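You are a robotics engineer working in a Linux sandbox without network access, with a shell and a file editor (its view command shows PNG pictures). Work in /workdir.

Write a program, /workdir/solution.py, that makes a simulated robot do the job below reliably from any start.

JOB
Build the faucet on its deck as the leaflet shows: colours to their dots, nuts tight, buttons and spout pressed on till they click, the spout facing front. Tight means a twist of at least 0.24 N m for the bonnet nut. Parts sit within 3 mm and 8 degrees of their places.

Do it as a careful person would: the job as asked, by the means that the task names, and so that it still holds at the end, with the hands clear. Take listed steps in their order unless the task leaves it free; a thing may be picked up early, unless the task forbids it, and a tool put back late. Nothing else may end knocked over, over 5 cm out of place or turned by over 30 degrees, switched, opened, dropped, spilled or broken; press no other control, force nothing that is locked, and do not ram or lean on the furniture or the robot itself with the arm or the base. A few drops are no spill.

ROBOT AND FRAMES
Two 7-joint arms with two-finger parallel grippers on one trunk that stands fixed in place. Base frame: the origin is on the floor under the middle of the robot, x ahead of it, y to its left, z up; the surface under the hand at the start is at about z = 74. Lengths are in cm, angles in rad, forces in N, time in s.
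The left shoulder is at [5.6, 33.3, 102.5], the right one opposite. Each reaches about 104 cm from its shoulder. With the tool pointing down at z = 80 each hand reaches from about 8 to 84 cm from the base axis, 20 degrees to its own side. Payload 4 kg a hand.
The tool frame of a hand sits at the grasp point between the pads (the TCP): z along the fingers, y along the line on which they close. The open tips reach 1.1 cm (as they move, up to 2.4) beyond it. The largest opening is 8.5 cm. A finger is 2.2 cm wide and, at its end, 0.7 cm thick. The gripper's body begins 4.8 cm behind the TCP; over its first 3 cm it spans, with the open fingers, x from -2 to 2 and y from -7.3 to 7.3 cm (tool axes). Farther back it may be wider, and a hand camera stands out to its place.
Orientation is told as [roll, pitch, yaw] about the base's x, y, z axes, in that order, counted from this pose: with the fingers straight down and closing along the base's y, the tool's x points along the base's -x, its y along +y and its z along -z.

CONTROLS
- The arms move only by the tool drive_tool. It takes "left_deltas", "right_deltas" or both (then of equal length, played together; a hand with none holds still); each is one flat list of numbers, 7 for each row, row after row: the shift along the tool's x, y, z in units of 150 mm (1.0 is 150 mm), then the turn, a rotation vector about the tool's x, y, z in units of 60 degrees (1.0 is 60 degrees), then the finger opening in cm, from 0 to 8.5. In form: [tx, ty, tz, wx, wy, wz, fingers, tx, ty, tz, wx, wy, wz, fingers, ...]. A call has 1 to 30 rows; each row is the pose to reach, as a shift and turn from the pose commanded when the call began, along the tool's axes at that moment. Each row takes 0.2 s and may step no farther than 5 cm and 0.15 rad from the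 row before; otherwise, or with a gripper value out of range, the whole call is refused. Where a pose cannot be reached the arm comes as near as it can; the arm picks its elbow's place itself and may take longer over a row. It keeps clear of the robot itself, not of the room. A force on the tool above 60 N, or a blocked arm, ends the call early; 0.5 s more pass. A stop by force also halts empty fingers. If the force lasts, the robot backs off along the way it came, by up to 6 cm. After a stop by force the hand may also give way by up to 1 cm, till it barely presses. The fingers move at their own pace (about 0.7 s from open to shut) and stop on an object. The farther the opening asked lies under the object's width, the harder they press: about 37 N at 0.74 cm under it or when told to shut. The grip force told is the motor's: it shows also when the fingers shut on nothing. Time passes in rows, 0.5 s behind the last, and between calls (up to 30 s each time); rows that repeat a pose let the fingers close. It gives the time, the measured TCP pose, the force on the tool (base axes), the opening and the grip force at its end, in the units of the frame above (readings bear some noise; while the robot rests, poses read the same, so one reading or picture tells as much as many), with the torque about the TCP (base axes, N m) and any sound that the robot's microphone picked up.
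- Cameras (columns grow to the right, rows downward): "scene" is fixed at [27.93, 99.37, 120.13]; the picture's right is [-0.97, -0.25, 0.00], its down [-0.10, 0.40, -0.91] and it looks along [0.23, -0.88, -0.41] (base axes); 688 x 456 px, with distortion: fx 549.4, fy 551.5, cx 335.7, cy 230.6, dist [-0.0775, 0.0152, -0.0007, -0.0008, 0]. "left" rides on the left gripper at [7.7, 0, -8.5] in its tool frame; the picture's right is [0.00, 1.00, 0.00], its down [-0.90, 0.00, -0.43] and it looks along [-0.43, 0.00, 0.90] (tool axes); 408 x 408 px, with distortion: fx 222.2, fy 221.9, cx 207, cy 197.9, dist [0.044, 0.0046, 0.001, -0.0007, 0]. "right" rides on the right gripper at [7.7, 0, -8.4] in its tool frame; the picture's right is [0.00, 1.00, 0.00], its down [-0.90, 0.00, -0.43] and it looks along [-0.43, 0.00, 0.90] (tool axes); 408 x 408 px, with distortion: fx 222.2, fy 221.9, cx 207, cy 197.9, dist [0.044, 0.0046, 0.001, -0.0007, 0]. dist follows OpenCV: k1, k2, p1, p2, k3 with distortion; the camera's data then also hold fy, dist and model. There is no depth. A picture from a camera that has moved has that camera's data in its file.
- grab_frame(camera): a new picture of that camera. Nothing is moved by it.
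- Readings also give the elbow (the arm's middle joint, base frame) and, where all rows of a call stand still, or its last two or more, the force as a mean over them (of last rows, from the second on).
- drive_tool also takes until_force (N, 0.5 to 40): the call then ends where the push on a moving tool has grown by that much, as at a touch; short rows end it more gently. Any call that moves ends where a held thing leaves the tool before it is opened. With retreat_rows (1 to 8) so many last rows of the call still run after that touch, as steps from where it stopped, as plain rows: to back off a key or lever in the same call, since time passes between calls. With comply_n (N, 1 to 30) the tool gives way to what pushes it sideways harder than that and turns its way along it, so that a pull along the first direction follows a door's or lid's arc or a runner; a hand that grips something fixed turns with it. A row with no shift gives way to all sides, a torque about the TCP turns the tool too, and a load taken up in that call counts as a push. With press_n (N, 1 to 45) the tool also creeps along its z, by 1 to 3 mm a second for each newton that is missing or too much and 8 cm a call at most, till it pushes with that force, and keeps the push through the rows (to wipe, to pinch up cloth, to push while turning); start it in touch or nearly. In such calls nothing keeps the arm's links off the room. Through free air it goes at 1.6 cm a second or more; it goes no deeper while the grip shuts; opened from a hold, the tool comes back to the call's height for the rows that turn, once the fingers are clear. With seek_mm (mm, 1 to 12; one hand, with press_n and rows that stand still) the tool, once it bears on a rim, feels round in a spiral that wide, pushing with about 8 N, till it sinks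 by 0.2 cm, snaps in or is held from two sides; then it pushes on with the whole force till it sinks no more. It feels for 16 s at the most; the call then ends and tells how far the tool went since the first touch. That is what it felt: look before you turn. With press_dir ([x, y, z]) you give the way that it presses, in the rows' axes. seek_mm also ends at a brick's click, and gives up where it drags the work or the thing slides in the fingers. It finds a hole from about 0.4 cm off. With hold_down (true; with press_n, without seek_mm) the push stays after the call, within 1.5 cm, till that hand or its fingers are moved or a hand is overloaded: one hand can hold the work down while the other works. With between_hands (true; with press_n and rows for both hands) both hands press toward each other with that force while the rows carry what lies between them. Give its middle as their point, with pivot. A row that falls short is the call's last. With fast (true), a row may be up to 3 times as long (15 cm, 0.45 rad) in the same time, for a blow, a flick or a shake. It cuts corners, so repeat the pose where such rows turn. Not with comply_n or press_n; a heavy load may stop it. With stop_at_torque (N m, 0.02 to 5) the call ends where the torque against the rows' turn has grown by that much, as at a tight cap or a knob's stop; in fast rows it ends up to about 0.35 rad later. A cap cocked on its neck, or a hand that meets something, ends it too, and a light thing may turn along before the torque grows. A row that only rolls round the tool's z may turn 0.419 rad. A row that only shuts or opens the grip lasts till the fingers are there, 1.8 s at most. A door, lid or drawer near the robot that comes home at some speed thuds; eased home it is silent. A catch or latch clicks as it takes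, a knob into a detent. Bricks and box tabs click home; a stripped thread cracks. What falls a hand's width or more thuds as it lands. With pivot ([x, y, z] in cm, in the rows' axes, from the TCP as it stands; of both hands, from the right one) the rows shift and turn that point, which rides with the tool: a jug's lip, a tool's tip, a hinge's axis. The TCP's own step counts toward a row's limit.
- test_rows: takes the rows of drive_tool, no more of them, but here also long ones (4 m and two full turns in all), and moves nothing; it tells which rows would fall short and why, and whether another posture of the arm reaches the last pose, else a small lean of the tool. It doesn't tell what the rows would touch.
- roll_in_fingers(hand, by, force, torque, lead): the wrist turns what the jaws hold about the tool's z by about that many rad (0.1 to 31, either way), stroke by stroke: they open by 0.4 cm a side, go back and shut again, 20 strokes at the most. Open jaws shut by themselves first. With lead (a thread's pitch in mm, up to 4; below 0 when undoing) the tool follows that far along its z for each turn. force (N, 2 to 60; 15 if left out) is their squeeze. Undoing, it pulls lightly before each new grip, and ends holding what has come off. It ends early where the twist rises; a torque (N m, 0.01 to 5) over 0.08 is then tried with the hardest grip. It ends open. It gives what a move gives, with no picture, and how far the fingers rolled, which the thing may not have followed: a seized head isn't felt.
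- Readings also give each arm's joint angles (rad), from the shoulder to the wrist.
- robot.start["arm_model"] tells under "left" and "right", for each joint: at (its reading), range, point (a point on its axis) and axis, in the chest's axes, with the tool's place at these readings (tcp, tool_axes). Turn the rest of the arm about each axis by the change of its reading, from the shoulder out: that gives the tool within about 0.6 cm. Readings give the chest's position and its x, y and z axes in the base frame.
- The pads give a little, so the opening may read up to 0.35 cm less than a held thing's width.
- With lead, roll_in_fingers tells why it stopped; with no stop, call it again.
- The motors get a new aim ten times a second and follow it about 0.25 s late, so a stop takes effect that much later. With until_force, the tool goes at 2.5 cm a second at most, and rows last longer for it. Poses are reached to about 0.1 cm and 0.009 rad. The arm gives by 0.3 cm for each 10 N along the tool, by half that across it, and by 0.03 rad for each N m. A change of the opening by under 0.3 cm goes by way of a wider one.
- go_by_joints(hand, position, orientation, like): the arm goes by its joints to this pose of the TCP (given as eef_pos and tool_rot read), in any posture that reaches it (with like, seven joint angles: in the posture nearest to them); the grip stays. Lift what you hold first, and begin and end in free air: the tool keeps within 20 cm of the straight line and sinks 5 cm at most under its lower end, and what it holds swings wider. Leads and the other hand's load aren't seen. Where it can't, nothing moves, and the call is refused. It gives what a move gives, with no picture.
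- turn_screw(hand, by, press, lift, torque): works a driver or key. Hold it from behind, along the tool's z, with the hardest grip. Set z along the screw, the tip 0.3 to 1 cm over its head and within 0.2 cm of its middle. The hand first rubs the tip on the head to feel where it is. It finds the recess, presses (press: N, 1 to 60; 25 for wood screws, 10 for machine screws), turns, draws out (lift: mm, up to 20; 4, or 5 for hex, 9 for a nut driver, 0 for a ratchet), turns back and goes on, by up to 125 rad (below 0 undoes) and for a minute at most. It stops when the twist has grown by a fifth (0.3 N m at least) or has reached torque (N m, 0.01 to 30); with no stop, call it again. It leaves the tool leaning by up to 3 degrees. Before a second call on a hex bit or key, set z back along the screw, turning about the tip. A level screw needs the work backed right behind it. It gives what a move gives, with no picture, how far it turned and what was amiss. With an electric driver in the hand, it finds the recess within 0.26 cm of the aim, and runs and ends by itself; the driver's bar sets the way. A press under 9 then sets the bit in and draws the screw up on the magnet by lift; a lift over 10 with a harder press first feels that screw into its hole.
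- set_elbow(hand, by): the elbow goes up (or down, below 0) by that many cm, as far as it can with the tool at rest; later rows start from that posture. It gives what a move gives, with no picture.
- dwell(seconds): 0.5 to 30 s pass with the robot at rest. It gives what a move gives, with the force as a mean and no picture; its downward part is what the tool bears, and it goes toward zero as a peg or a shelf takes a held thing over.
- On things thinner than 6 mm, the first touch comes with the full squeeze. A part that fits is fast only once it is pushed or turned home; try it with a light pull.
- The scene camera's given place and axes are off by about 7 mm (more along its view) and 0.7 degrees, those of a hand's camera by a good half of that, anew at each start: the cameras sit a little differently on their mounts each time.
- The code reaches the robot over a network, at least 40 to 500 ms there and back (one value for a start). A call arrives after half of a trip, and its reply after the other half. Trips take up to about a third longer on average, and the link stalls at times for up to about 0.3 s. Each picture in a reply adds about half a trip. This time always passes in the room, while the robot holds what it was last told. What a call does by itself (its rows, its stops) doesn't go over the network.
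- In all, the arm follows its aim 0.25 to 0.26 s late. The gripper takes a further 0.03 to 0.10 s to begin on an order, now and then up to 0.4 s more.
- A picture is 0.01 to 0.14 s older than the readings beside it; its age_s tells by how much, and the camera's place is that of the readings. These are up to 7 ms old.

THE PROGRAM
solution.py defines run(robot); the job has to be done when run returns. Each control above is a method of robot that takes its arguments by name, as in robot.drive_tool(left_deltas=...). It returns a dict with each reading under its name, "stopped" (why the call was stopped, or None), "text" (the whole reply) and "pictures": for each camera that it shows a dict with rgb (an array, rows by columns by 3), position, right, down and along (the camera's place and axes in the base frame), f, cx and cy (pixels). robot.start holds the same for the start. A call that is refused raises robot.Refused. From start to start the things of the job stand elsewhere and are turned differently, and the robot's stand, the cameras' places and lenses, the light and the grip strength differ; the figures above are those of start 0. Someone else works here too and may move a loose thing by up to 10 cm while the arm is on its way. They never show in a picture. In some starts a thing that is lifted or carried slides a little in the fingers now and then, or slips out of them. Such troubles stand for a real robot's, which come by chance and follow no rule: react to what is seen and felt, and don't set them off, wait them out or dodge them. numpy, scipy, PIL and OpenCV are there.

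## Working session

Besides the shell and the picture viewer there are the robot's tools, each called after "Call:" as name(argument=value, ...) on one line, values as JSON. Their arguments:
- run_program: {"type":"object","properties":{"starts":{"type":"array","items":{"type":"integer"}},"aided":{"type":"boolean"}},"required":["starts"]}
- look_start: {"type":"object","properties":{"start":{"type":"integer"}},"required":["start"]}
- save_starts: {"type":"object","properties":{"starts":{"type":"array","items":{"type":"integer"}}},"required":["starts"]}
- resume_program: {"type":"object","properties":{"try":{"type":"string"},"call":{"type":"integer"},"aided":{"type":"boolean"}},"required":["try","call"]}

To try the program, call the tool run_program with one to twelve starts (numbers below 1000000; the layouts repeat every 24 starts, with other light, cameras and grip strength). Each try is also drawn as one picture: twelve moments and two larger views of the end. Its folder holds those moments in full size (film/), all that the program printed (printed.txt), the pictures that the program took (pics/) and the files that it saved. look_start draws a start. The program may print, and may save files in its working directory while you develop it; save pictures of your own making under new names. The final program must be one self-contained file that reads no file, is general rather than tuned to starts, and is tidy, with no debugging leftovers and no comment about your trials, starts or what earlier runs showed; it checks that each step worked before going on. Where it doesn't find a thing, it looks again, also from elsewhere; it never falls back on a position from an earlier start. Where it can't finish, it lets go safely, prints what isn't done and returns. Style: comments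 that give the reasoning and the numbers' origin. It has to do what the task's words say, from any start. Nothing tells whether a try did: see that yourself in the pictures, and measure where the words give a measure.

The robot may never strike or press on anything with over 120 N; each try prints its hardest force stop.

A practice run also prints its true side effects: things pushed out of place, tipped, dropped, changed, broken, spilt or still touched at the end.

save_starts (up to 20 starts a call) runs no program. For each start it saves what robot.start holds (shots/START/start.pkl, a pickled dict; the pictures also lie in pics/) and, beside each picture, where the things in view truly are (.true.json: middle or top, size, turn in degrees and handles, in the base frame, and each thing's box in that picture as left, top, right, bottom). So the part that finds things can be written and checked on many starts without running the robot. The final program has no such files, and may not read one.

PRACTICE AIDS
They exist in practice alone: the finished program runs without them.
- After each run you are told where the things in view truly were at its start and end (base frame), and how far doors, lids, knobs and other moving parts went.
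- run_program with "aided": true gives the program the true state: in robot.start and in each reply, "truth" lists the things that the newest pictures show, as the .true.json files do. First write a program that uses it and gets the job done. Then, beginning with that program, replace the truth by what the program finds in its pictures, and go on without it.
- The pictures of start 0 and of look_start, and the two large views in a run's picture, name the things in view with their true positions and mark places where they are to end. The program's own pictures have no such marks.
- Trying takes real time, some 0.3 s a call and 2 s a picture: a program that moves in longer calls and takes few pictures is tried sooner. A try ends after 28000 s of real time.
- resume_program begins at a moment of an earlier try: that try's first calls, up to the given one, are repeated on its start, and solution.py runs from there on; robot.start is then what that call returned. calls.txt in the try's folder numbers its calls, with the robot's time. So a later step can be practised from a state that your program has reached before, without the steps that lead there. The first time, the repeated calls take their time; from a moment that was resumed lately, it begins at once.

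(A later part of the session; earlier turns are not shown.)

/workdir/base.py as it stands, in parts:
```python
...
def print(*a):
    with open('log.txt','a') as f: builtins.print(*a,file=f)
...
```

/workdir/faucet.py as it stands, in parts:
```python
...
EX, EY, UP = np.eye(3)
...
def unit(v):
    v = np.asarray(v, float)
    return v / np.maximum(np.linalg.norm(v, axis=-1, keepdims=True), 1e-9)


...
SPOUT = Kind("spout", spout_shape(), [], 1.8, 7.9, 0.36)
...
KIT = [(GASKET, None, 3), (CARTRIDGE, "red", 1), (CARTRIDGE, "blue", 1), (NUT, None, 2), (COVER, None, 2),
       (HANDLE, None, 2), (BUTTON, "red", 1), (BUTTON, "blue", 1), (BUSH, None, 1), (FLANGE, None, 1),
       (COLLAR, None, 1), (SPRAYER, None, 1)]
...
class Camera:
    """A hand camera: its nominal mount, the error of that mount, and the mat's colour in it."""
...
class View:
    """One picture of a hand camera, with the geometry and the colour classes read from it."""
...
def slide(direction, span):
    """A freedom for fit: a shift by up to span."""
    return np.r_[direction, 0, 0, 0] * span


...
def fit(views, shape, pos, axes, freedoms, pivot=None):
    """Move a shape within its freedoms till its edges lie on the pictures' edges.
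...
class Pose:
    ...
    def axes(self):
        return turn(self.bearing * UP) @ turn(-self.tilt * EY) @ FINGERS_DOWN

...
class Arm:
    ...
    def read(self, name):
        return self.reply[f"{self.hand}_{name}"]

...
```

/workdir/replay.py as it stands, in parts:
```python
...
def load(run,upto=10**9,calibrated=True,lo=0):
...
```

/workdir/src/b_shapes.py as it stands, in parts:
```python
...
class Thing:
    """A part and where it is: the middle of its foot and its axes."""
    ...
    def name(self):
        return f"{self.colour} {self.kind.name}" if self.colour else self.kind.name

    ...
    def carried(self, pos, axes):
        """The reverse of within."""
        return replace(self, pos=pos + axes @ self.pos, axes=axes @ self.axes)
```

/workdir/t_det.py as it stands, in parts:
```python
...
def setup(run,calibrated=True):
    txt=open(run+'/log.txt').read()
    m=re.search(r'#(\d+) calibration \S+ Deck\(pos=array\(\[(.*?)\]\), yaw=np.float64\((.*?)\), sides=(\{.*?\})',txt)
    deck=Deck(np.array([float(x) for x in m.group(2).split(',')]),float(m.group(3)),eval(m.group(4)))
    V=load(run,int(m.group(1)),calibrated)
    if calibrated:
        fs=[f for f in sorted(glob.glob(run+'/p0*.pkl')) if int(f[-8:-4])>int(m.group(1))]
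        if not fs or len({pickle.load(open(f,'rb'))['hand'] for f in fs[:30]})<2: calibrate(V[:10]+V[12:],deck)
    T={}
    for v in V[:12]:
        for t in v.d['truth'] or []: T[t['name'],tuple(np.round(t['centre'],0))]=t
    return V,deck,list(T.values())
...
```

```bash
cd /workdir; python3 summ.py 015 | cut -c1-260
```

```text
== runs/015_start25 seeks 1
96.4 #47 missing [('cartridge', 'blue', 1)]
284.7 #131 held above red cartridge across 0.47 q 0.53 true [(([-0.02, -0.02, -0.04]), 0, -121.0)]
756.0 #272 plan cross handle at the right valve [ 91.46 -28.82  74.  ] None
780.6 #280 PRINT cross handle at the right valve: the jaws did not close on the cross handle
780.6 #280 plan cross handle at the right valve [ 91.55 -28.77  74.  ] None
791.6 #286 PRINT cross handle at the right valve: the jaws did not close on the cross handle
791.6 #286 plan cross handle at the right valve [ 91.58 -28.77  74.  ] None
802.7 #292 PRINT cross handle at the right valve: the jaws did not close on the cross handle
802.7 #292 PRINT NOT DONE cross handle at the right valve
930.4 #357 press 10 [60.44  7.5  79.89] snap
985.2 #391 PRINT done
1007.3 #397 END cpu 28.521047402999997
== runs/015_start26 seeks 2
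101.9 #47 missing [('cartridge', 'blue', 1), ('valve cover', None, 2)]
158.1 #66 missing [('valve cover', None, 1)]
765.1 #239 roll 22.479999999999997 the twist at the wrist rose to the torque asked for [ 0.04  0.01 -0.11]
766.9 #240 PRINT valve cover at the right valve: the part is not in sight
889.3 #297 plan cross handle at the right valve [ 87.05 -37.58  74.  ] None
912.6 #305 PRINT cross handle at the right valve: the jaws did not close on the cross handle
912.6 #305 plan cross handle at the right valve [ 87.05 -37.64  74.  ] None
924.4 #311 PRINT cross handle at the right valve: the jaws did not close on the cross handle
924.4 #311 plan cross handle at the right valve [ 87.04 -37.76  74.  ] None
936.4 #317 PRINT cross handle at the right valve: the jaws did not close on the cross handle
936.4 #317 PRINT NOT DONE cross handle at the right valve
1059.5 #377 held above spout across 0.82 q 0.34 true []
1087.8 #384 press 10 [57.54 -4.45 79.76] snap
1151.5 #422 PRINT done
1174.0 #428 END cpu 31.880561222
== runs/015_start29 seeks 5
344.0 #146 PRINT bonnet nut at the left valve: the jaws did not close on the bonnet nut
350.8 #148 sight bonnet nut 2.5 0.05 [-1.53  2.71  0.  ] 0.0
350.8 #148 sight bonnet nut 12 0.7 [-1.83  5.09  0.  ] 0.0
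648.3 #235 held above blue cartridge across 0.87 q 0.43 true [(([-0.09, -0.03, -0.04]), 0, -5.0)]
868.0 #286 plan cross handle at the right valve [ 89.12 -38.62  74.  ] None
896.4 #296 PRINT cross handle at the right valve: the jaws did not close on the cross handle
896.4 #296 plan cross handle at the right valve [ 89.12 -38.68  74.  ] None
911.3 #303 PRINT cross handle at the right valve: the jaws did not close on the cross handle
911.3 #303 plan cross handle at the right valve [ 89.21 -38.84  74.  ] None
924.9 #309 PRINT cross handle at the right valve: the jaws did not close on the cross handle
924.9 #309 PRINT NOT DONE cross handle at the right valve
1100.0 #388 plan sprayer collar at the sprayer hole [ 87.81 -48.25  74.  ] None
1196.6 #434 PRINT done
1221.3 #440 END cpu 26.532947721
== runs/015_start32 seeks 3
97.4 #47 missing [('cartridge', 'blue', 1)]
170.6 #72 held gripped gasket across -0.04 q 0.39 true [(([-0.01, -0.01, -0.1 ]), 4, -87.0)]
177.5 #76 held above gasket across 0.04 q 0.59 true [(([-0.08, -0.03, -0.09]), 4, -48.0)]
257.5 #123 held above red cartridge across 0.59 q 0.46 true [(([-0.01, -0.01,  0.01]), 0, -68.0)]
784.7 #278 PRINT blue index button at the right valve: the jaws did not close on the blue index button
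787.6 #280 sight blue index button 2.5 0 None None
787.6 #280 sight blue index button 12 0.57 [-0.87 -5.89  0.  ] 0.0
890.8 #337 held gripped spout across 0.50 q 0.35 true []
917.1 #347 press 10 [58.52 -6.46 79.86] snap
927.4 #353 sight sprayer collar 2.5 0.29 [-0.12  0.06  0.  ] 0.0
990.0 #387 PRINT done
1012.4 #393 END cpu 28.178845219
== runs/015_start33 seeks 0
215.2 #89 held gripped gasket across -0.04 q 0.41 true [(([ 0.  , -0.01, -0.1 ]), 4, -86.0)]
222.0 #93 held above gasket across -0.05 q 0.59 true [(([ 0.  ,  0.03, -0.11]), 4, -76.0)]
245.1 #106 held gripped gasket across -0.10 q 0.42 true [(([-0.05, -0.01, -0.12]), 4, -87.0)]
539.2 #160 CRASH Traceback (most recent call last):
  File "/workdir/dev.py", line 56, in run
    try: (fn or F.run)(Wrap(robot))
         ~~~~~~~~~~~~~^^^^^^^^^^^^^
  File "/workdir/faucet.py", line 1446, in run
    Job(robot).build()
    ~~~~~~~~~~~~~~~~^^
  File "/workdir/faucet.py", line 1432, in build
    self.mount(step)
    ~~~~~~~~~~^^^^^^
  File "/workdir/faucet.py", line 1416, in mount
    self.tighten(part, step)
    ~~~~~~~~~~~~^^^^^^^^^^^^
  File "/workdir/faucet.py", line 1392, in tighten
    raise GiveUp("the nut did not come tight")
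faucet.GiveUp: the nut did not come tight

539.2 #160 END cpu 19.48143023
== runs/015_start34 seeks 2
96.2 #47 missing [('cartridge', 'blue', 1), ('valve cover', None, 2)]
263.8 #126 held above red cartridge across 0.68 q 0.49 true [(([ 0.07, -0.08,  0.07]), 0, -27.0)]
902.2 #344 held gripped spout across 0.36 q 0.28 true []
912.5 #349 held above spout across 0.75 q 0.33 true []
927.2 #357 sight sprayer collar 2.5 0.26 [-0.07  0.01  0.  ] 0.0
985.5 #392 PRINT done
1007.0 #398 END cpu 27.553680945
== runs/015_start35 seeks 3
228.5 #111 held gripped gasket across -0.08 q 0.41 true [(([ 0.1 ,  0.01, -0.18]), 5, -97.0)]
238.3 #118 held above gasket across -0.13 q 0.45 true [(([ 0.03,  0.06, -0.12]), 5, -106.0)]
964.6 #410 PRINT done
986.4 #416 END cpu 27.856885376
== runs/015_start36 seeks 7
97.9 #47 missing [('cartridge', 'red', 1)]
712.6 #259 plan cross handle at the right valve [ 84.09 -37.25  74.  ] None
737.6 #269 PRINT cross handle at the right valve: the jaws did not close on the cross handle
737.6 #269 plan cross handle at the right valve [ 84.16 -37.24  74.  ] None
750.0 #276 PRINT cross handle at the right valve: the jaws did not close on the cross handle
750.0 #276 plan cross handle at the right valve [ 84.34 -37.37  74.  ] None
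761.1 #282 PRINT cross handle at the right valve: the jaws did not close on the cross handle
761.1 #282 PRINT NOT DONE cross handle at the right valve
793.2 #298 press 10 [ 59.9  -16.51  84.65]
796.9 #300 press 20 [ 59.89 -16.5   84.39]
801.0 #302 press 30 [ 59.93 -16.51  84.09]
801.0 #302 PRINT blue index button at the right valve: no click was heard
857.0 #331 PRINT swivel bush at the middle post: the jaws did not close on the swivel bush
860.0 #333 sight swivel bush 2.5 0 None None
860.0 #333 sight swivel bush 12 0.8 [ 4.37 -3.33  0.  ] 0.0
869.3 #339 held gripped swivel bush across -0.76 q 0.11 true [(([0.03, 0.03, 0.01]), 0, -105.0)]
947.4 #378 press 10 [59.76 -6.24 79.9 ] snap
1003.3 #398 PRINT sprayer collar at the sprayer hole: the sprayer collar did not go on
1017.7 #406 sight sprayer collar 2.5 0.22 [-0.53 -1.13  0.  ] -2.01
1023.2 #410 held gripped sprayer collar across 0.17 q 0.22 true [(([-0.33, -0.21, -0.5 ]), 90, -36.0)]
1027.7 #413 held above sprayer collar across 0.47 q 0.26 true [(([-0.31, -0.19, -0.58]), 90, 18.0)]
1054.1 #422 after sprayer collar dz 1.16 q 0.22 [-0.37  0.36] q 0.31 true [(([-0.87,  0.5 ,  1.8 ]), 88, -121.0)]
1067.5 #430 held gripped side sprayer across -0.41 q 0.36 true [(([-0.02, -0.13, -0.01]), 0, 170.0)]
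1115.7 #442 PRINT side sprayer at the sprayer hole: the side sprayer did not go on
1130.2 #450 sight side sprayer 2.5 0.49 [-0.42 -0.17  0.  ] -0.35
1136.3 #454 held gripped side sprayer across -0.42 q 0.19 true [(([-0.06, -0.31,  0.  ]), 0, -161.0)]
1141.5 #458 held above side sprayer across -0.37 q 0.25 true [(([-0.02, -0.28,  0.01]), 1, -152.0)]
1183.0 #465 PRINT side sprayer at the sprayer hole: the side sprayer did not go on
1196.6 #473 sight side sprayer 2.5 0.09 [-1.41  1.14  0.  ] -0.15
1196.6 #473 sight side sprayer 12 0.14 [-3.31  1.11  0.  ] -0.15
1196.6 #473 PRINT side sprayer at the sprayer hole: the part is not in sight
1273.0 #515 missing [('side sprayer', None, 1)]
1273.0 #515 PRINT NOT DONE side sprayer at the sprayer hole
1281.2 #516 PRINT done
1302.2 #522 END cpu 31.642579181
== runs/015_start38 seeks 1
169.2 #74 held gripped gasket across -0.10 q 0.42 true [(([-0.02, -0.01, -0.1 ]), 4, -89.0)]
251.5 #123 held above red cartridge across 0.86 q 0.41 true [(([-0.,  0., -0.]), 0, -75.0)]
495.7 #199 press 10 [58.61 -3.85 84.45] snap
753.3 #243 roll 25.849 the twist at the wrist rose to the torque asked for [-0.    0.03 -0.19]
912.7 #326 held gripped spout across 0.39 q 0.29 true []
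923.2 #331 held above spout across -1.02 q 0.36 true []
931.2 #335 press 10 [ 58.36 -14.03  79.9 ] snap
986.7 #370 PRINT done
999.9 #375 END cpu 25.019573288
== runs/015_start44 seeks 1
448.4 #158 roll 22.567 the twist at the wrist rose to the torque asked for [-0.03 -0.13 -0.24]
768.3 #250 roll 22.27 the twist at the wrist rose to the torque asked for [-0.05 -0.03 -0.36]
977.7 #355 sight sprayer collar 2.5 0.22 [-0.01 -0.04  0.  ] 0.0
1043.3 #390 PRINT done
1065.0 #396 END cpu 25.767959081
```

```bash
cd /workdir; show(){ awk -v a=$2 -v b=$3 '{n=substr($2,2)+0; if(n>=a&&n<=b)print}' runs/$1/log.txt | sed 's/array//g; s/np.float64//g; s/ j \[[^]]*\]//' | cut -c1-${4:-230}; }; declare -f show > show.sh; grep -h "grip cross" runs/015*/log.txt | sed 's/array//g' | cut -c1-120; show 015_start25 272 280; echo; show 015_start33 140 160
```

```text
 473.2 #181 grip cross handle 3.35 33.7 [ 0.06 -0.02  0.09] 0.25 0.24
 778.4 #279 grip cross handle 2.18 19.9 [0.16 0.04 0.64] 0.23 0.5
 789.8 #285 grip cross handle 2.23 20.0 [0.1  0.02 0.5 ] 0.22 0.65
 800.8 #291 grip cross handle 2.24 19.5 [0.09 0.01 0.52] 0.23 0.65
 502.1 #175 grip cross handle 3.27 21.6 [-0.03 -0.01 -0.02] -0.22 0.0
 910.3 #304 grip cross handle 2.23 8.8 [0.17 0.03 0.61] 0.5 0.5
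 922.1 #310 grip cross handle 2.24 8.7 [ 0.08 -0.    0.63] 0.51 0.5
 934.1 #316 grip cross handle 2.24 8.7 [0.15 0.02 0.62] 0.53 0.5
 562.9 #193 grip cross handle 3.3 30.0 [ 0.   -0.07  0.05] -0.56 0.0
 893.9 #295 grip cross handle 2.19 14.5 [ 0.22 -0.02  0.63] 0.47 0.5
 908.7 #302 grip cross handle 2.18 14.4 [ 0.21 -0.01  0.63] 0.48 0.5
 922.3 #308 grip cross handle 2.23 14.9 [ 0.21 -0.    0.59] 0.47 0.5
 456.0 #169 grip cross handle 3.27 25.8 [0.01 0.07 0.12] -0.84 0.0
 750.2 #261 grip cross handle 3.28 26.0 [ 0.   -0.02  0.12] -1.95 0.0
 475.0 #175 grip cross handle 3.27 24.8 [ 0.02 -0.01  0.03] -0.45 0.0
 768.8 #271 grip cross handle 3.27 25.0 [ 0.03 -0.    0.01] 0.38 0.0
 462.3 #189 grip cross handle 3.29 32.5 [-0.02 -0.01 -0.01] 0.21 0.0
 742.6 #288 grip cross handle 3.43 32.5 [-0.01 -0.02 -0.03] 0.58 0.36
 448.5 #171 grip cross handle 3.3 27.1 [ 0.02 -0.02 -0.07] 0.38 0.0
 735.4 #268 grip cross handle 2.18 15.3 [ 0.15 -0.06  0.62] 0.87 0.5
 747.7 #275 grip cross handle 2.18 15.9 [0.11 0.04 0.62] 0.87 0.5
 758.9 #281 grip cross handle 2.18 16.0 [0.21 0.07 0.61] 0.87 0.5
 444.7 #170 grip cross handle 3.25 19.8 [-0.02 -0.02  0.1 ] 0.14 0.0
 808.6 #266 grip cross handle 3.27 19.5 [ 0.04 -0.04  0.02] -0.56 0.0
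 496.1 #182 grip cross handle 3.27 24.0 [-0.05 -0.01  0.04] 0.38 0.0
 825.7 #274 grip cross handle 3.27 23.8 [ 0.03  0.06 -0.03] -0.19 0.0
 756.0 #272 after valve cover dz -0.19 q 0.40 [0.09 0.02] q 0.44 true [(([-0.07,  0.06, -0.05]), 0, -95.0)]
 756.0 #272 plan cross handle at the right valve [ 91.46 -28.82  74.  ] None
 762.7 #273   . drive l 29  [41.86, 52.18, 99.95] [0.005, 0.005, -3.14] F [-0.8, -0.3, 0.0] w 6.2 0.1  
 768.8 #274   . drive r 26  [86.99, -29.55, 88.72] [-0.002, 0.501, -2.912] F [0.3, 0.1, -0.3] w 7.34 0.0  
 768.8 #275 sight cross handle 2.5 0.5 [0.09 0.06 0.  ] 0.0
 771.0 #276   . drive r 5  [90.83, -28.73, 84.6] [-0.002, 0.503, -2.913] F [-0.3, 0.9, -0.6] w 5.51 0.0  
 775.3 #277   . drive r 18 {'until_force': 4} [90.83, -28.85, 76.95] [-0.002, 0.501, -2.913] F [0.8, -0.2, 1.5] w 5.51 0.1  
 776.5 #278   . drive r 3  [90.89, -28.89, 76.96] [-0.002, 0.501, -2.913] F [0.2, 0.2, 0.1] w 5.51 0.0  
 778.4 #279   . drive r 4  [91.06, -28.88, 77.51] [0.002, 0.503, -2.911] F [0.0, 0.2, 3.6] w 2.18 19.9  
 778.4 #279 grip cross handle 2.18 19.9 [0.16 0.04 0.64] 0.23 0.5
 780.6 #280   . drive r 4  [91.06, -28.88, 77.51] [0.0, 0.504, -2.911] F [-0.1, 0.5, 0.4] w 5.47 0.1  
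 780.6 #280 PRINT cross handle at the right valve: the jaws did not close on the cross handle
 780.6 #280 plan cross handle at the right valve [ 91.55 -28.77  74.  ] None

 311.6 #140   . drive l 6 {'until_force': 4} [63.68, 25.36, 76.56] [0.0, 0.0, 3.007] F [-0.5, -0.1, -0.9] w 5.72 0.0  
 313.0 #141   . drive l 3  [63.82, 25.14, 76.6] [0.0, 0.002, 3.007] F [0.0, 0.3, 0.4] w 5.77 0.1  
 314.9 #142   . drive l 4  [63.82, 25.14, 76.61] [0.0, 0.002, 3.007] F [-0.1, -0.4, -0.4] w 3.57 23.7  
 314.9 #142 grip bonnet nut 3.57 23.7 [-0.03 -0.07  0.01] -0.14 0.0
 314.9 #143 held gripped bonnet nut across 0.01 q 0.54 true [(([-0.05, -0.06,  0.  ]), 0, 87.0)]
 318.9 #144   . drive l 14  [57.17, 8.16, 89.87] [0.0, 0.002, 2.686] F [-0.7, 0.2, -0.5] w 3.57 24.1  
 320.2 #145   . drive l 3  [57.22, 8.12, 88.7] [0.0, 0.002, 2.686] F [0.0, -0.1, -0.9] w 3.57 23.7  
 321.6 #146   . drive l 3  [57.23, 7.98, 88.62] [0.0, 0.002, 2.686] F [-0.5, -1.1, -0.5] w 3.57 23.8  
 321.6 #147 held above bonnet nut across 0.00 q 0.54 true [(([-0.05, -0.  ,  0.01]), 0, 69.0)]
 327.2 #148   . drive l 24 {'until_force': 4} [57.23, 7.95, 82.61] [0.0, 0.002, 2.684] F [0.2, -0.2, 0.4] w 3.57 23.4 stopped in row 22 (left hand): the force on the tool changed by as much as was asked 
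 327.2 #148 insert bonnet nut at the left valve True -0.15 [ 0.04 -0.04] 
 328.4 #149   . drive l 2  [57.23, 7.95, 82.61] [0.0, 0.002, 2.684] F [0.4, -0.9, -0.5] w 3.57 24.4  
 330.1 #150   . drive l 4  [57.23, 7.95, 82.61] [0.0, 0.002, 2.684] F [-0.4, -1.5, 0.5] w 5.2 0.0  
 331.9 #151   . drive l 5  [57.15, 7.82, 88.69] [0.0, 0.003, 2.684] F [-0.7, 0.1, -1.2] w 5.2 0.0  
 331.9 #152 after bonnet nut dz -0.18 q 0.58 [ 0.04 -0.06] q 0.58 true [(([-0.01,  0.01, -0.15]), 0, 71.0)]
 334.7 #153   . drive l 7  [57.11, 7.86, 89.16] [0.0, 0.002, 2.684] F [-0.8, -0.2, -0.9] w 5.8 0.0  
 338.4 #154   . drive l 15 {'until_force': 4} [57.11, 7.9, 82.81] [0.0, 0.002, 2.684] F [0.4, -0.2, 0.4] w 5.8 0.1  
 339.9 #155   . drive l 3  [57.27, 7.91, 82.86] [0.0, 0.002, 2.684] F [-0.4, -0.9, 0.1] w 5.8 0.0  
 341.3 #156   . drive l 3  [57.18, 7.98, 82.75] [0.0, 0.002, 2.684] F [-0.9, -0.5, -0.4] w 5.8 0.1  
 405.6 #157   . roll_ l 0 {'by': 25, 'lead': 2.0, 'torque': 0.36} [57.24, 7.94, 82.47] [0.003, -0.004, -0.635] F [-0.5, -0.4, -0.2] w 5.34 0.1  {'fingers rolled': 15.882, 'strokes': 6}
 405.6 #157 roll 15.882  [ 0.03 -0.05 -0.28] 
 465.3 #158   . roll_ l 0 {'by': 25, 'lead': 2.0, 'torque': 0.36} [57.17, 8.01, 82.38] [-0.007, -0.003, 0.208] F [0.2, 0.7, -0.5] w 5.22 0.1  {'fingers rolled': 5.306, 'strokes': 7}
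 465.3 #158 roll 21.188  [-0.04  0.02 -0.37] 
 537.2 #159   . roll_ l 0 {'by': 25, 'lead': 2.0, 'torque': 0.36} [57.17, 7.99, 82.41] [-0.002, 0.009, -2.939] F [-0.9, 0.0, -0.2] w 5.22 0.1  {'fingers rolled': 6.039, 'strokes': 9}
 537.2 #159 roll 27.226999999999997  [-0.04  0.   -0.34] 
 539.2 #160   . drive l 6  [57.09, 8.0, 90.31] [0.0, 0.009, -2.939] F [-0.7, -0.3, 0.2] w 5.22 0.1  
 539.2 #160 CRASH Traceback (most recent call last):
 539.2 #160 END cpu 19.48143023
```

```bash
cd /workdir; . ./show.sh; show 015_start36 382 410 250
```

```text
 951.9 #382 after spout dz -0.18 q 0.33 [ 0.04 -0.04] q 0.36 true []
 951.9 #382 plan sprayer collar at the sprayer hole [ 58.98 -50.02  74.  ] ('right', (0.81), Pose(pos=([ 58.98, -50.02,  78.18]), bearing=(-1.0892445793969552), tilt=0.0), (0.94))
 957.5 #383   . drive r 23  [59.07, -49.99, 88.29] [0.0, 0.003, 2.054] F [0.1, 0.1, 0.5] w 8.21 0.1  
 957.5 #384 sight sprayer collar 2.5 0.4 [-0.04  0.06  0.  ] 0.0
 959.6 #385   . drive r 6  [58.97, -49.92, 79.71] [0.0, 0.003, 2.054] F [-0.6, 0.3, -0.9] w 6.31 0.0  
 961.4 #386   . drive r 6 {'until_force': 4} [58.99, -49.93, 78.21] [0.0, 0.003, 2.054] F [0.6, 0.9, 0.4] w 6.31 0.0  
 963.2 #387   . drive r 4  [58.99, -49.94, 78.24] [0.0, 0.003, 2.054] F [0.0, 1.0, -0.2] w 4.19 26.8  
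 963.2 #387 grip sprayer collar 4.19 26.8 [0.05 0.02 0.06] -1.09 0.0
 963.2 #388 held gripped sprayer collar across 0.01 q 0.45 true [(([0.06, 0.02, 0.  ]), 0, 122.0)]
 968.1 #389   . drive r 20  [59.93, -25.0, 83.48] [0.002, 0.005, -2.206] F [-0.4, -0.7, -0.3] w 4.19 26.8  
 969.3 #390   . drive r 3  [60.02, -24.97, 82.41] [0.002, 0.005, -2.206] F [0.2, -0.2, -0.6] w 4.19 27.0  
 969.3 #391 held above sprayer collar across 0.16 q 0.36 true [(([ 0.1 ,  0.02, -0.03]), 0, -122.0)]
 971.0 #392   . drive r 13 {'until_force': 4} [60.07, -24.97, 81.65] [0.002, 0.005, -2.206] F [0.8, -0.2, 0.1] w 4.19 26.6 stopped in row 5 (right hand): the force on the tool changed by as much as was asked 
 971.0 #392 insert sprayer collar at the sprayer hole True 1.81 [0.11 0.03] 
 972.3 #393   . drive r 11 {'until_force': 7} [60.05, -24.97, 81.65] [0.002, 0.005, -2.206] F [-0.4, 0.7, 0.4] w 4.19 26.4 stopped in row 3 (right hand): the force on the tool changed by as much as was asked 
 972.3 #393 insert sprayer collar at the sprayer hole True 1.81 [0.09 0.03] 
 982.3 #394   . drive r 1 {'press_n': 8, 'seek_mm': 4} [59.53, -25.57, 81.0] [-0.005, 0.002, -2.213] F [-0.7, 0.6, -0.7] w 4.15 26.7 stopped in row 1 (right hand): it sank and bears again, or is held from two sides {'the right tool went since the fir
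 983.6 #395   . drive r 8 {'until_force': 7} [59.48, -25.74, 80.85] [-0.005, 0.0, -2.215] F [-1.4, -1.1, 1.7] w 4.13 27.2 stopped in row 4 (right hand): the force on the tool changed by as much as was asked 
 983.6 #395 insert sprayer collar at the sprayer hole True 1.01 [-0.52 -0.74] 
 984.9 #396   . drive r 8 {'until_force': 7} [59.47, -25.74, 80.83] [-0.005, 0.0, -2.215] F [-1.3, -2.6, 1.0] w 4.13 26.6 stopped in row 3 (right hand): the force on the tool changed by as much as was asked 
 984.9 #396 insert sprayer collar at the sprayer hole True 0.99 [-0.53 -0.74] 
1002.1 #397   . drive r 1 {'press_n': 8, 'seek_mm': 4} [59.17, -25.8, 80.66] [0.017, 0.002, -2.22] F [-6.9, -11.2, 10.5] w 4.06 26.8  {'the right tool went since the first touch': [-0.29, -0.08, -0.16]}
1003.3 #398   . drive r 7 {'until_force': 7} [59.22, -25.73, 80.74] [0.019, 0.005, -2.218] F [-0.3, 0.9, 1.4] w 4.06 26.6 stopped in row 3 (right hand): the force on the tool changed by as much as was asked 
1003.3 #398 insert sprayer collar at the sprayer hole True 0.9 [-0.68 -0.77] 
1003.3 #398 PRINT sprayer collar at the sprayer hole: the sprayer collar did not go on
1004.9 #399   . drive r 5  [59.19, -25.82, 83.54] [0.019, 0.002, -2.22] F [-0.5, 0.6, -0.4] w 4.06 26.6  
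1007.5 #400   . drive r 10  [51.11, -32.98, 79.98] [0.019, 0.002, -2.22] F [0.0, -0.6, -0.1] w 4.06 26.9  
1010.0 #401   . drive r 14 {'until_force': 3} [51.01, -33.07, 78.28] [0.019, 0.002, -2.22] F [-0.4, -0.6, -0.3] w 4.06 26.3 stopped in row 9 (right hand): the force on the tool changed by as much as was asked 
1011.0 #402   . drive r 2  [51.02, -33.07, 78.28] [0.019, 0.002, -2.22] F [-0.4, -0.4, 0.8] w 4.06 26.3  
1012.6 #403   . drive r 4  [51.02, -33.07, 78.28] [0.019, 0.002, -2.22] F [0.4, -0.5, 0.4] w 5.76 0.0  
1014.3 #404   . drive r 5  [51.0, -32.93, 84.24] [0.019, 0.002, -2.22] F [-0.3, -0.5, 0.5] w 5.76 0.0  
1014.3 #404 plan sprayer collar at the sprayer hole [ 51.07 -33.12  74.  ] ('right', (0.64), Pose(pos=([ 51.07, -33.12,  78.18]), bearing=(0.0036368784714076985), tilt=0.0), (0.94))
1017.7 #405   . drive r 13  [50.95, -33.02, 88.2] [0.012, 0.016, -3.135] F [0.2, -0.5, 0.3] w 8.16 0.0  
1017.7 #406 sight sprayer collar 2.5 0.22 [-0.53 -1.13  0.  ] -2.01
1019.7 #407   . drive r 6  [50.51, -34.16, 79.69] [0.01, 0.007, 3.142] F [-0.5, 0.8, 0.3] w 6.36 0.0  
1021.6 #408   . drive r 6 {'until_force': 4} [50.56, -34.27, 78.19] [0.01, 0.007, 3.142] F [-0.2, -0.1, 0.5] w 6.36 0.0  
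1023.2 #409   . drive r 4  [50.57, -34.27, 78.21] [0.01, 0.007, 3.142] F [0.6, 0.4, -0.2] w 4.42 26.9  
1023.2 #409 grip sprayer collar 4.42 26.9 [ 0.03 -0.01  0.03] 0.0 0.0
1023.2 #410 held gripped sprayer collar across 0.17 q 0.22 true [(([-0.33, -0.21, -0.5 ]), 90, -36.0)]
```

```bash
cd /workdir; cat > t_ins.py <<'E'
import re,glob,sys,numpy as np
np.set_printoptions(suppress=True,precision=2,linewidth=200)
rows={}
for d in sorted(sum((glob.glob(f'runs/{a}*') for a in sys.argv[1:]),[])):
    cur=None
    for l in open(d+'/log.txt'):
        l=l.replace('array','').replace('np.float64','')
        m=re.search(r'held above (?:red |blue )?(.*?) across (\S+) q (\S+) true \[(?:\(+\[(.*?)\]\), (\d+))?',l)
        if m: cur=dict(run=d[5:],ac=float(m.group(2)),tr=m.group(4),seq=[]); rows.setdefault(m.group(1),[]).append(cur)
        m=re.search(r' insert .*? (True|False) (\S+) \[(.*?)\]',l)
        if m and cur: cur['seq'].append('%s(%s)'%(m.group(2),' '.join(m.group(3).split())))
        if 'seek_mm' in l and cur: cur['seq'].append('SEEK')
for k,v in rows.items():
    print(k,len(v),'first go',sum(len(r['seq'])==1 for r in v),'seeks',sum('SEEK' in r['seq'] for r in v),'final high',np.percentile([float(r['seq'][-1].split('(')[0]) for r in v if r['seq']],[0,50,90]))
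    for r in v:
        if 'SEEK' in r['seq']: print('    ',r['run'],'ac',r['ac'],'['+re.sub(' ','',r['tr'] or '')+']',' '.join(r['seq'])[:150])
E
python3 t_ins.py 012 013 015
```

```text
gasket 48 first go 30 seeks 6 final high [0.19 0.29 0.36]
     012_start0 ac -0.07 [-0.11,-0.04,0.06] 2.45(-0.02 -0.08) SEEK 0.22(0.01 -0.03)
     012_start0 ac 0.02 [-0.06,-0.04,0.02] 1.55(-0.02 -0.11) SEEK 0.32(0.03 0.08)
     012_start19 ac -0.01 [-0.1,-0.04,-0.08] 0.66(0.12 -0.01) SEEK 0.36(-0.05 0.04)
     013_start4 ac 0.03 [0.03,0.03,-0.11] 2.89(-0.1 0.12) 2.86(-0.08 0.1) SEEK 0.36(-0.05 0.02)
     013_start7 ac -0.13 [0.02,0.01,-0.1] 0.59(0.08 0.06) 0.63(0.1 0.09) SEEK 0.34(-0.07 -0.02)
     015_start34 ac -0.08 [0.05,0.03,-0.05] 0.73(0.09 0.08) 0.65(0.14 0.11) SEEK 0.35(0.09 -0.15)
cartridge 31 first go 25 seeks 5 final high [-0.08  0.05  0.06]
     012_start19 ac 0.07 [-0.01,0.,0.03] 1.99(-0.01 0.01) SEEK 0.08(-0.05 0.01)
     013_start6 ac 0.01 [0.04,0.01,0.] 1.89(-0.08 0.05) 1.94(-0.08 0.05) SEEK 0.05(0.01 0.03)
     015_start29 ac -0.04 [0.01,0.03,-0.02] 1.89(0.02 -0.05) 1.94(0.03 -0.1) SEEK 0.05(0.06 -0.08)
     015_start29 ac 0.87 [-0.09,-0.03,-0.04] 1.97(0.07 -0.1) 1.97(0.11 -0.15) SEEK 0.05(0.08 -0.09)
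     015_start38 ac -0.06 [0.09,-0.02,-0.07] 1.93(0.03 0.) 1.91(0.04 0.) SEEK -0.08(-0.04 -0.01)
bonnet nut 31 first go 28 seeks 1 final high [-0.21 -0.11 -0.1 ]
     015_start35 ac 0.03 [] 0.53(0.13 -0.) 0.5(0.09 -0.) SEEK -0.11(-0.04 0.08)Traceback (most recent call last):
  File "/workdir/t_ins.py", line 14, in <module>
    print(k,len(v),'first go',sum(len(r['seq'])==1 for r in v),'seeks',sum('SEEK' in r['seq'] for r in v),'final high',np.percentile([float(r['seq'][-1].split('(')[0]) for r in v if r['seq']],[0,50,90]))
                                                                                                                                      ~~~~~^^^^^^^^^^^^^^^^^^^^^^^^^^^^
ValueError: could not convert string to float: 'SEEK'
```

```bash
cd /workdir; sed -i "s/for r in v if r\['seq'\]\]/for r in v if r['seq'] and r['seq'][-1]!='SEEK']/" t_ins.py; python3 t_ins.py 012 013 015 | tail -n +16; grep -h "roll_" runs/015_start{38,44,26}/log.txt | sed 's/ j \[[^]]*\]//' | cut -c1-12,60-260
```

```text
valve cover 31 first go 27 seeks 3 final high [-0.04  0.01  0.02]
     012_start0 ac 0.62 [-0.03,-0.05,1.8] 1.84(0.07 -0.05) SEEK 1.83(-0.15 0.01) SEEK 1.83(-0.02 0.09) SEEK 1.8(0.07 0.07) SEEK
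     012_start0 ac 0.19 [0.12,-0.03,0.02] 2.81(-0.01 0.02) SEEK 0.0(-0.12 0.13)
     012_start19 ac 0.24 [0.09,0.02,0.01] 3.31(0.08 -0.07) SEEK 0.01(-0.24 0.3)
cross handle 26 first go 20 seeks 2 final high [-0.02  0.01  0.02]
     012_start0 ac 0.15 [0.03,-0.,-0.03] 2.77(0. -0.) SEEK 0.01(-0.03 -0.05)
     013_start7 ac 0.02 [-0.02,0.04,-0.04] 2.73(0.09 0.1) 2.7(0.07 0.09) SEEK 0.02(-0. 0.06)
index button 31 first go 13 seeks 13 final high [-0.1   0.04  0.06]
     012_start19 ac -0.05 [-0.08,0.,0.01] 0.78(0.11 -0.08) SEEK 0.03(-0.03 -0.)
     012_start19 ac 0.22 [] 0.74(-0.05 0.09) SEEK 0.05(-0.11 0.06)
     013_start3 ac 0.1 [0.09,-0.06,0.02] 0.75(0. 0.) 0.74(-0.01 0.) SEEK 0.04(-0.07 0.01)
     013_start4 ac 0.16 [] 0.76(0.02 0.04) 0.74(0.01 0.05) SEEK 0.05(-0.03 0.09)
     013_start6 ac 0.04 [] 0.72(0.02 -0.02) 0.75(0.05 -0.05) SEEK 0.06(-0.02 0.03)
     013_start7 ac 0.08 [0.06,0.02,0.04] 0.75(-0.02 -0.) 0.73(-0.02 -0.) SEEK 0.06(-0.09 0.03)
     013_start7 ac 0.08 [] 0.71(-0.03 -0.01) 0.72(0.01 -0.03) SEEK 0.04(-0.04 0.06)
     015_start25 ac 0.04 [0.07,-0.,-0.06] 0.73(0.07 0.02) 0.72(0.06 0.01) SEEK 0.03(-0.05 -0.02)
     015_start26 ac 0.03 [0.09,-0.05,-0.01] 0.74(0.04 -0.05) 0.7(0.07 -0.09) SEEK -0.0(0.02 0.01)
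     015_start29 ac 0.06 [0.1,0.01,0.02] 0.83(0.09 -0.09) 0.81(0.13 -0.16) SEEK 0.03(0.01 0.04)
     015_start29 ac 0.01 [] 0.75(0.26 0.03) 0.75(0.26 0.03) SEEK -0.1(-0.07 -0.01)
     015_start32 ac 0.15 [] 0.76(-0.01 0.04) 0.66(0.08 -0.07) SEEK 0.0(-0.07 -0.02)
     015_start35 ac 0.16 [] 0.88(0.16 -0.07) 0.8(0.17 -0.05) SEEK -0.03(-0.02 0.05)
swivel bush 15 first go 9 seeks 3 final high [-0.04 -0.01  0.01]
     012_start0 ac 0.04 [-0.1,-0.03,0.04] 4.3(-0.02 -0.) SEEK -0.04(-0.05 0.04)
     012_start19 ac -0.16 [-0.17,0.05,-0.] 3.84(0.01 0.13) SEEK -0.02(0.06 0.2)
     013_start6 ac -0.05 [-0.04,-0.,0.01] 4.92(0.02 -0.) 4.96(0.02 0.03) SEEK -0.02(-0.03 -0.01)
spout flange 15 first go 13 seeks 0 final high [-0.03  0.    0.2 ]
spout 15 first go 3 seeks 8 final high [-0.34 -0.28 -0.12]
     012_start19 ac 0.5 [] 2.89(0.08 -0.02) SEEK -0.08(-0.37 0.06)
     013_start3 ac 0.54 [] 2.67(-0.15 0.) 2.63(-0.17 0.01) SEEK -0.31(0.2 0.03)
     013_start6 ac -0.24 [] 2.9(0.13 0.01) 2.91(0.13 -0.) SEEK -0.28(-0.06 0.02)
     013_start7 ac 0.51 [] 2.86(0.03 0.01) 2.81(-0. 0.05) SEEK -0.3(0.04 0.04)
     015_start26 ac 0.82 [] 2.99(-0.01 -0.16) 2.99(0. -0.14) SEEK 2.76(0. -0.12) -0.31(-0.14 -0.01)
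     015_start29 ac 0.26 [] 2.76(-0.14 0.09) 2.74(-0.13 0.1) SEEK -0.29(-0.1 0.02)
     015_start32 ac 0.24 [] 2.9(0.07 -0.06) 2.89(0.12 -0.05) SEEK 0.13(-0.38 -0.04)
     015_start35 ac 0.09 [] 2.9(0.07 -0.26) 2.88(0.08 -0.22) SEEK -0.34(0.04 0.03)
sprayer collar 16 first go 10 seeks 6 final high [-0.1  -0.01  0.35]
     012_start0 ac 0.1 [0.01,0.05,0.05] 1.75(0.02 -0.02) SEEK -0.03(0.02 0.08)
     015_start32 ac 0.25 [0.13,-0.05,0.08] 1.78(0.01 -0.03) 1.78(0.02 -0.04) SEEK -0.1(-0.19 -0.17)
     015_start34 ac 0.06 [0.13,-0.01,-0.] 1.78(-0. 0.03) 1.74(0.01 0.04) SEEK 0.33(-0.08 -0.38)
     015_start36 ac 0.16 [0.1,0.02,-0.03] 1.81(0.11 0.03) 1.81(0.09 0.03) SEEK 1.01(-0.52 -0.74) 0.99(-0.53 -0.74) SEEK 0.9(-0.68 -0.77)
     015_start36 ac 0.47 [-0.31,-0.19,-0.58] 1.73(0.06 -0.03) 1.38(0.08 0.01) 1.38(0.08 0.02) SEEK 0.37(-0.62 0.72)
     015_start44 ac 0.09 [0.03,-0.05,-0.] 1.77(0.03 0.06) 1.75(0.03 0.08) SEEK -0.06(-0.12 -0.19)
side sprayer 15 first go 13 seeks 2 final high [-0.02  0.01  1.31]
     015_start36 ac -0.1 [-0.09,-0.05,-0.06] 2.96(0.11 -0.11) 2.95(0.18 -0.15) SEEK 2.32(0.57 0.25) 2.3(0.41 0.34) SEEK 2.17(0.79 0.85) 2.18(0.89 0.83)
     015_start36 ac -0.37 [-0.02,-0.28,0.01] 2.58(0.14 -0.27) 2.38(0.28 -0.49) 2.4(0.18 -0.47) SEEK 2.31(0.2 -0.25) SEEK 2.27(-0.16 -0.23)
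 365.2 #148  0.36} [58.62, -3.82, 82.52] [-0.005, -0.01, 0.499] F [-0.1, -0.4, -0.8] w 5.39 0.0  {'fingers rolled': 15.708, 'strokes': 6}
 403.6 #149  0.36} [58.58, -3.86, 82.55] [0.002, 0.007, -2.822] F [-0.7, 0.8, -1.1] w 5.39 0.0 the twist at the wrist rose to the torque asked for {'fingers rolled': 3.264, 'strokes': 4}
 648.9 #241  0.36} [58.12, -24.19, 82.53] [0.005, -0.009, -0.178] F [-0.7, 0.6, 0.3] w 5.46 0.1  {'fingers rolled': 16.057, 'strokes': 6}
 725.8 #242  0.36} [58.11, -24.23, 82.53] [-0.012, -0.005, 0.67] F [-0.4, -0.5, 0.2] w 5.46 0.1  {'fingers rolled': 8.57, 'strokes': 8}
 753.3 #243  0.36} [58.1, -24.22, 82.56] [0.0, 0.011, 2.756] F [0.8, 0.0, 0.1] w 5.27 0.1 the twist at the wrist rose to the torque asked for {'fingers rolled': 1.222, 'strokes': 3}
 385.2 #157  0.36} [55.12, 11.45, 82.46] [-0.002, 0.0, -0.774] F [1.1, -0.1, -0.1] w 5.34 0.0  {'fingers rolled': 16.057, 'strokes': 6}
 448.4 #158  0.36} [55.04, 11.38, 82.51] [-0.002, 0.002, 1.524] F [0.1, 0.1, -0.4] w 5.34 0.1 the twist at the wrist rose to the torque asked for {'fingers rolled': 6.51, 'strokes': 7}
 696.9 #249  0.36} [55.94, -8.9, 82.36] [-0.007, 0.0, 0.276] F [0.2, -0.6, -0.5] w 5.29 0.0  {'fingers rolled': 15.882, 'strokes': 6}
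 768.3 #250  0.36} [55.97, -8.9, 82.39] [0.002, -0.01, -3.102] F [0.3, 0.0, 0.1] w 5.23 0.0 the twist at the wrist rose to the torque asked for {'fingers rolled': 6.388, 'strokes': 8}
 383.1 #151  0.36} [57.48, 5.74, 82.55] [-0.003, -0.01, -0.668] F [-0.5, 0.2, 0.9] w 5.31 0.1  {'fingers rolled': 15.882, 'strokes': 6}
 452.8 #152  0.36} [57.54, 5.73, 82.58] [0.005, -0.012, 2.969] F [0.2, -0.8, 0.4] w 5.25 0.1 the twist at the wrist rose to the torque asked for {'fingers rolled': 5.114, 'strokes': 8}
 694.9 #238  0.36} [57.47, -14.68, 82.62] [0.002, -0.018, -0.009] F [-0.2, 0.2, 0.4] w 5.24 0.0  {'fingers rolled': 16.057, 'strokes': 6}
 765.1 #239  0.36} [57.5, -14.67, 82.64] [0.002, 0.005, 2.833] F [0.6, -0.2, -0.2] w 5.24 0.1 the twist at the wrist rose to the torque asked for {'fingers rolled': 6.423, 'strokes': 9}
```

```bash
cd /workdir; cat > t_held.py <<'E'
from replay import *
KS={k.name:k for k in [k for k,c,n in KIT]+[SPOUT]}
def cases(pats,tag):
    for run in sorted(sum((glob.glob(f'runs/{a}*') for a in pats),[])):
        for m in re.finditer(r'#(\d+) held '+tag,open(run+'/log.txt').read()):
            n=int(m.group(1)); d=pickle.load(open(f'{run}/p{n:04d}.pkl','rb'))
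            c=Camera.__new__(Camera); c.mount_pos,c.mount_axes=d['mount']; c.error=d['error']; c.mat=d['mat']
            v=View(d['pic'],c,d['width']); nm,col,p,a=d['held']; th=Thing(KS[nm],col,p,a).carried(v.tool_pos,v.tool_axes)
            cen=th.pos+th.axes[:,2]*th.kind.height/2
            T=[t for t in d['truth'] or [] if nm in t['name'] and np.linalg.norm(np.array(t['centre'])-cen)<4]
            yield run,n,v,th,(np.array(T[0]['centre'])-cen if T else None),(T[0]['tilt'] if T else None)
if __name__=='__main__':
    R={}
    for run,n,v,th,e,tilt in cases(('012','013','015'),'gripped'):
        if e is None or tilt>10: continue
        y=v.tool_axes[:,1]; x=unit(np.cross(UP,y)); x*=np.sign(x@v.tool_axes[:,0])
        p,a,q=fit([v],th.kind.shape,th.pos,th.axes,[slide(x,0.35)])
        p2,a,q2=fit([v],th.kind.shape,th.pos,th.axes,[slide(x,0.35),slide(y,0.2)])
        R.setdefault(th.kind.name,[]).append((e@x,e@y,e[2],e@x-(p-th.pos)@x,e@x-(p2-th.pos)@x,(p2-th.pos)@y,q,q2))
    print('kind: true x,y,z | x after 1-dof | x after 2-dof | fitted y | q q2')
    for k,r in R.items(): r=np.array(r); print('%-15s'%k,len(r),'mean',r.mean(0),'sd',r.std(0)[:6],'minq',r[:,6:].min(0))
E
python3 t_held.py
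```

```text
kind: true x,y,z | x after 1-dof | x after 2-dof | fitted y | q q2
gasket          48 mean [-0.04 -0.01  0.08  0.04  0.03 -0.01  0.44  0.47] sd [0.15 0.11 0.06 0.07 0.07 0.08] minq [0.34 0.41]
cartridge       31 mean [-0.   -0.01  0.05  0.    0.   -0.01  0.48  0.52] sd [0.12 0.09 0.02 0.06 0.06 0.06] minq [0.31 0.41]
bonnet nut      21 mean [0.   0.   0.01 0.01 0.01 0.01 0.58 0.6 ] sd [0.13 0.07 0.03 0.06 0.06 0.04] minq [0.52 0.54]
valve cover     31 mean [-0.06 -0.01  0.    0.   -0.02 -0.01  0.34  0.36] sd [0.09 0.07 0.06 0.09 0.09 0.04] minq [0.26 0.28]
cross handle    27 mean [-0.03 -0.01 -0.   -0.03 -0.01 -0.    0.35  0.44] sd [0.12 0.12 0.04 0.1  0.07 0.09] minq [0.25 0.36]
index button    15 mean [ 0.03 -0.01  0.04  0.    0.   -0.01  0.4   0.42] sd [0.11 0.07 0.02 0.05 0.05 0.04] minq [0.29 0.34]
swivel bush     15 mean [-0.01 -0.01  0.01  0.04 -0.01 -0.03  0.45  0.52] sd [0.16 0.14 0.03 0.09 0.12 0.1 ] minq [0.09 0.11]
spout flange    16 mean [ 0.02 -0.03  0.    0.03  0.03 -0.01  0.49  0.61] sd [0.13 0.14 0.03 0.06 0.05 0.09] minq [0.31 0.5 ]
sprayer collar  17 mean [-0.02 -0.05 -0.01 -0.    0.01 -0.02  0.39  0.43] sd [0.14 0.12 0.04 0.06 0.07 0.1 ] minq [0.33 0.37]
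side sprayer    15 mean [-0.06 -0.05 -0.   -0.01 -0.01 -0.04  0.36  0.44] sd [0.14 0.11 0.03 0.07 0.05 0.08] minq [0.22 0.36]
```

```bash
cd /workdir; cat > t3.py <<'E'
from t_held import *
last={}
for run,n,v,th,e,tilt in cases(('015_start2','015_start34'),'gripped'):
    if run not in last: last[run]=open(run+'/log.txt').read()
    m=re.search(r'#%d   \. drive . \d+  \[(.*?)\] \[(.*?)\]'%(n-1),last[run]); p=np.array(eval(m.group(1))); A=Rotation.from_euler('xyz',eval(m.group(2))).as_matrix()@READING_ZERO
    if n<260: print(run[5:],v.d['hand'] if hasattr(v,'d') else '',n,th.kind.name[:8].ljust(8),(v.tool_pos-p)@A,Rotation.from_matrix(A.T@v.tool_axes).as_rotvec()*100,v.camera.mount_pos, e is not None and e@A)
d=pickle.load(open(f'{run}/p{n:04d}.pkl','rb')); print({k:x for k,x in d['pic'].items() if k!='rgb'})
E
python3 t3.py
```

```text
015_start25  73 gasket   [ 0.06 -0.06  0.04] [-0.05  0.12 -0.07] [ 7.66  0.06 -8.52] [-0.15  0.1  -0.15]
015_start25  91 gasket   [ 0.09 -0.13  0.04] [ 0.07  0.28 -0.03] [ 7.71  0.06 -8.45] [-0.19  0.11 -0.15]
015_start25  111 gasket   [ 0.07 -0.1   0.05] [ 0.01  0.08 -0.08] [ 7.66  0.06 -8.52] [-0.12  0.09 -0.17]
015_start25  128 cartridg [ 0.05 -0.06  0.06] [ 0.03  0.09 -0.18] [ 7.66  0.06 -8.52] [-0.15  0.07 -0.13]
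015_start25  143 bonnet n [ 0.04 -0.05  0.04] [ 0.04  0.12 -0.05] [ 7.66  0.06 -8.52] [-0.02  0.08 -0.04]
015_start25  167 valve co [ 0.07 -0.08  0.02] [ 0.04  0.22 -0.05] [ 7.66  0.06 -8.52] [-0.1   0.11  0.03]
015_start25  182 cross ha [ 0.1  -0.11  0.02] [0.04 0.21 0.08] [ 7.71  0.06 -8.45] [-0.05  0.11 -0.01]
015_start25  201 index bu [ 0.05 -0.04  0.04] [-0.07  0.06 -0.18] [ 7.66  0.06 -8.52] [-0.03  0.06 -0.07]
015_start25  219 cartridg [ 0.12 -0.05  0.03] [-0.12  0.13 -0.03] [ 7.71  0.06 -8.45] [-0.16  0.07 -0.08]
015_start25  236 bonnet n [ 0.06 -0.07  0.07] [ 0.04  0.11 -0.05] [ 7.66  0.06 -8.52] [-0.11  0.11 -0.07]
015_start26  73 gasket   [-0.1   0.07 -0.03] [0.18 0.06 0.16] [ 7.71 -0.06 -8.45] [ 0.11 -0.01  0.03]
015_start26  88 gasket   [-0.07  0.1  -0.04] [ 0.06 -0.04  0.09] [ 7.71 -0.06 -8.45] [ 0.12 -0.13 -0.06]
015_start26  106 gasket   [-0.09  0.02 -0.02] [ 0.08 -0.13  0.15] [ 7.73 -0.02 -8.47] [ 0.11  0.04 -0.08]
015_start26  123 cartridg [-0.06  0.02 -0.03] [ 0.01 -0.05  0.  ] [ 7.73 -0.02 -8.47] [ 0.12  0.04 -0.02]
015_start26  138 bonnet n [-0.08  0.01 -0.02] [-0.01  0.03  0.13] [ 7.73 -0.02 -8.47] [0.14 0.03 0.02]
015_start26  159 valve co [-0.08  0.04 -0.01] [0.06 0.03 0.18] [ 7.73 -0.02 -8.47] [ 0.13 -0.04 -0.03]
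015_start26  176 cross ha [-0.06  0.1  -0.02] [ 0.02 -0.12  0.01] [ 7.71 -0.06 -8.45] [ 0.09 -0.08  0.02]
015_start26  191 index bu [-0.08 -0.01 -0.03] [0.04 0.02 0.13] [ 7.73 -0.02 -8.47] [ 0.11 -0.02 -0.01]
015_start26  210 cartridg [-0.09  0.01 -0.02] [-0.05 -0.05  0.11] [ 7.73 -0.02 -8.47] [ 0.13  0.04 -0.02]
015_start26  225 bonnet n [-0.09  0.04 -0.04] [0.1  0.07 0.23] [ 7.73 -0.02 -8.47] [ 0.14 -0.02  0.05]
015_start29  74 gasket   [ 0.15  0.08 -0.02] [0.26 0.06 0.15] [ 7.62 -0.03 -8.47] [-0.24 -0.05 -0.08]
015_start29  90 gasket   [0.15 0.08 0.  ] [0.36 0.05 0.12] [ 7.62 -0.03 -8.47] [-0.13 -0.07 -0.  ]
015_start29  108 gasket   [ 0.13  0.1  -0.03] [ 0.25 -0.03  0.17] [ 7.62 -0.03 -8.47] [-0.12 -0.15 -0.07]
015_start29  127 cartridg [0.07 0.05 0.01] [0.35 0.   0.01] [ 7.64 -0.03 -8.48] [-0.1   0.   -0.06]
015_start29  155 bonnet n [ 0.09  0.03 -0.02] [ 0.14 -0.04  0.02] [ 7.64 -0.03 -8.48] False
015_start29  177 valve co [ 0.08  0.03 -0.04] [ 0.23 -0.11  0.08] [ 7.64 -0.03 -8.48] [-0.11 -0.02  0.09]
015_start29  194 cross ha [ 0.15 -0.04 -0.02] [ 0.3  -0.07  0.16] [ 7.62 -0.03 -8.47] [-0.11  0.01  0.02]
015_start29  211 index bu [ 0.07  0.03 -0.01] [ 0.22 -0.08  0.06] [ 7.64 -0.03 -8.48] [-0.05 -0.05 -0.02]
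015_start29  231 cartridg [ 0.07  0.04 -0.02] [ 0.24 -0.05  0.07] [ 7.64 -0.03 -8.48] [-0.09 -0.08 -0.03]
015_start29  250 bonnet n [0.04 0.04 0.01] [ 0.2  -0.03  0.12] [ 7.64 -0.03 -8.48] [-0.01 -0.06 -0.  ]
015_start34  72 gasket   [-0.19 -0.02 -0.02] [ 0.25 -0.07 -0.03] [ 7.78 -0.02 -8.46] [0.28 0.01 0.02]
015_start34  87 gasket   [-0.19 -0.03 -0.07] [ 0.3  -0.14  0.12] [ 7.78 -0.02 -8.46] [ 0.24  0.05 -0.03]
015_start34  105 gasket   [-0.2  -0.07 -0.04] [ 0.33 -0.2   0.08] [ 7.78 -0.02 -8.46] [ 0.31  0.02 -0.14]
015_start34  123 cartridg [-0.13 -0.06 -0.03] [ 0.24 -0.07 -0.15] [ 7.75  0.04 -8.49] [ 0.19  0.09 -0.  ]
015_start34  138 bonnet n [-0.11 -0.07 -0.04] [ 0.32 -0.17 -0.11] [ 7.75  0.04 -8.49] False
015_start34  159 valve co [-0.12 -0.02 -0.03] [ 0.18 -0.25 -0.16] [ 7.75  0.04 -8.49] [ 0.18 -0.01  0.08]
015_start34  176 cross ha [-0.18  0.05 -0.05] [ 0.27 -0.24  0.16] [ 7.78 -0.02 -8.46] [ 0.22 -0.03  0.05]
015_start34  192 index bu [-0.12 -0.1   0.  ] [ 0.31 -0.14 -0.02] [ 7.75  0.04 -8.49] [ 0.24  0.09 -0.04]
015_start34  208 cartridg [-0.11 -0.05 -0.03] [ 0.26 -0.21 -0.17] [ 7.75  0.04 -8.49] [ 0.18  0.04 -0.01]
015_start34  225 bonnet n [-0.12 -0.07 -0.03] [ 0.16 -0.16 -0.2 ] [ 7.75  0.04 -8.49] [0.24 0.07 0.04]
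015_start34  253 valve co [-0.14 -0.06 -0.04] [ 0.21 -0.29 -0.11] [ 7.75  0.04 -8.49] [ 0.06  0.05 -0.02]
{'position': array([ 53.08, -17.91,  93.05]), 'right': array([ 0.31, -0.95,  0.  ]), 'down': array([-0.86, -0.28,  0.43]), 'along': array([-0.41, -0.13, -0.9 ]), 'f': 222.2, 'cx': 207.0, 'cy': 197.9, 'fy': 221.9, 'dist': array([ 0.04,  0.  ,  0.  , -0.  ,  0.  ]), 'model': 'radial', 'age_s': 0.038}
```

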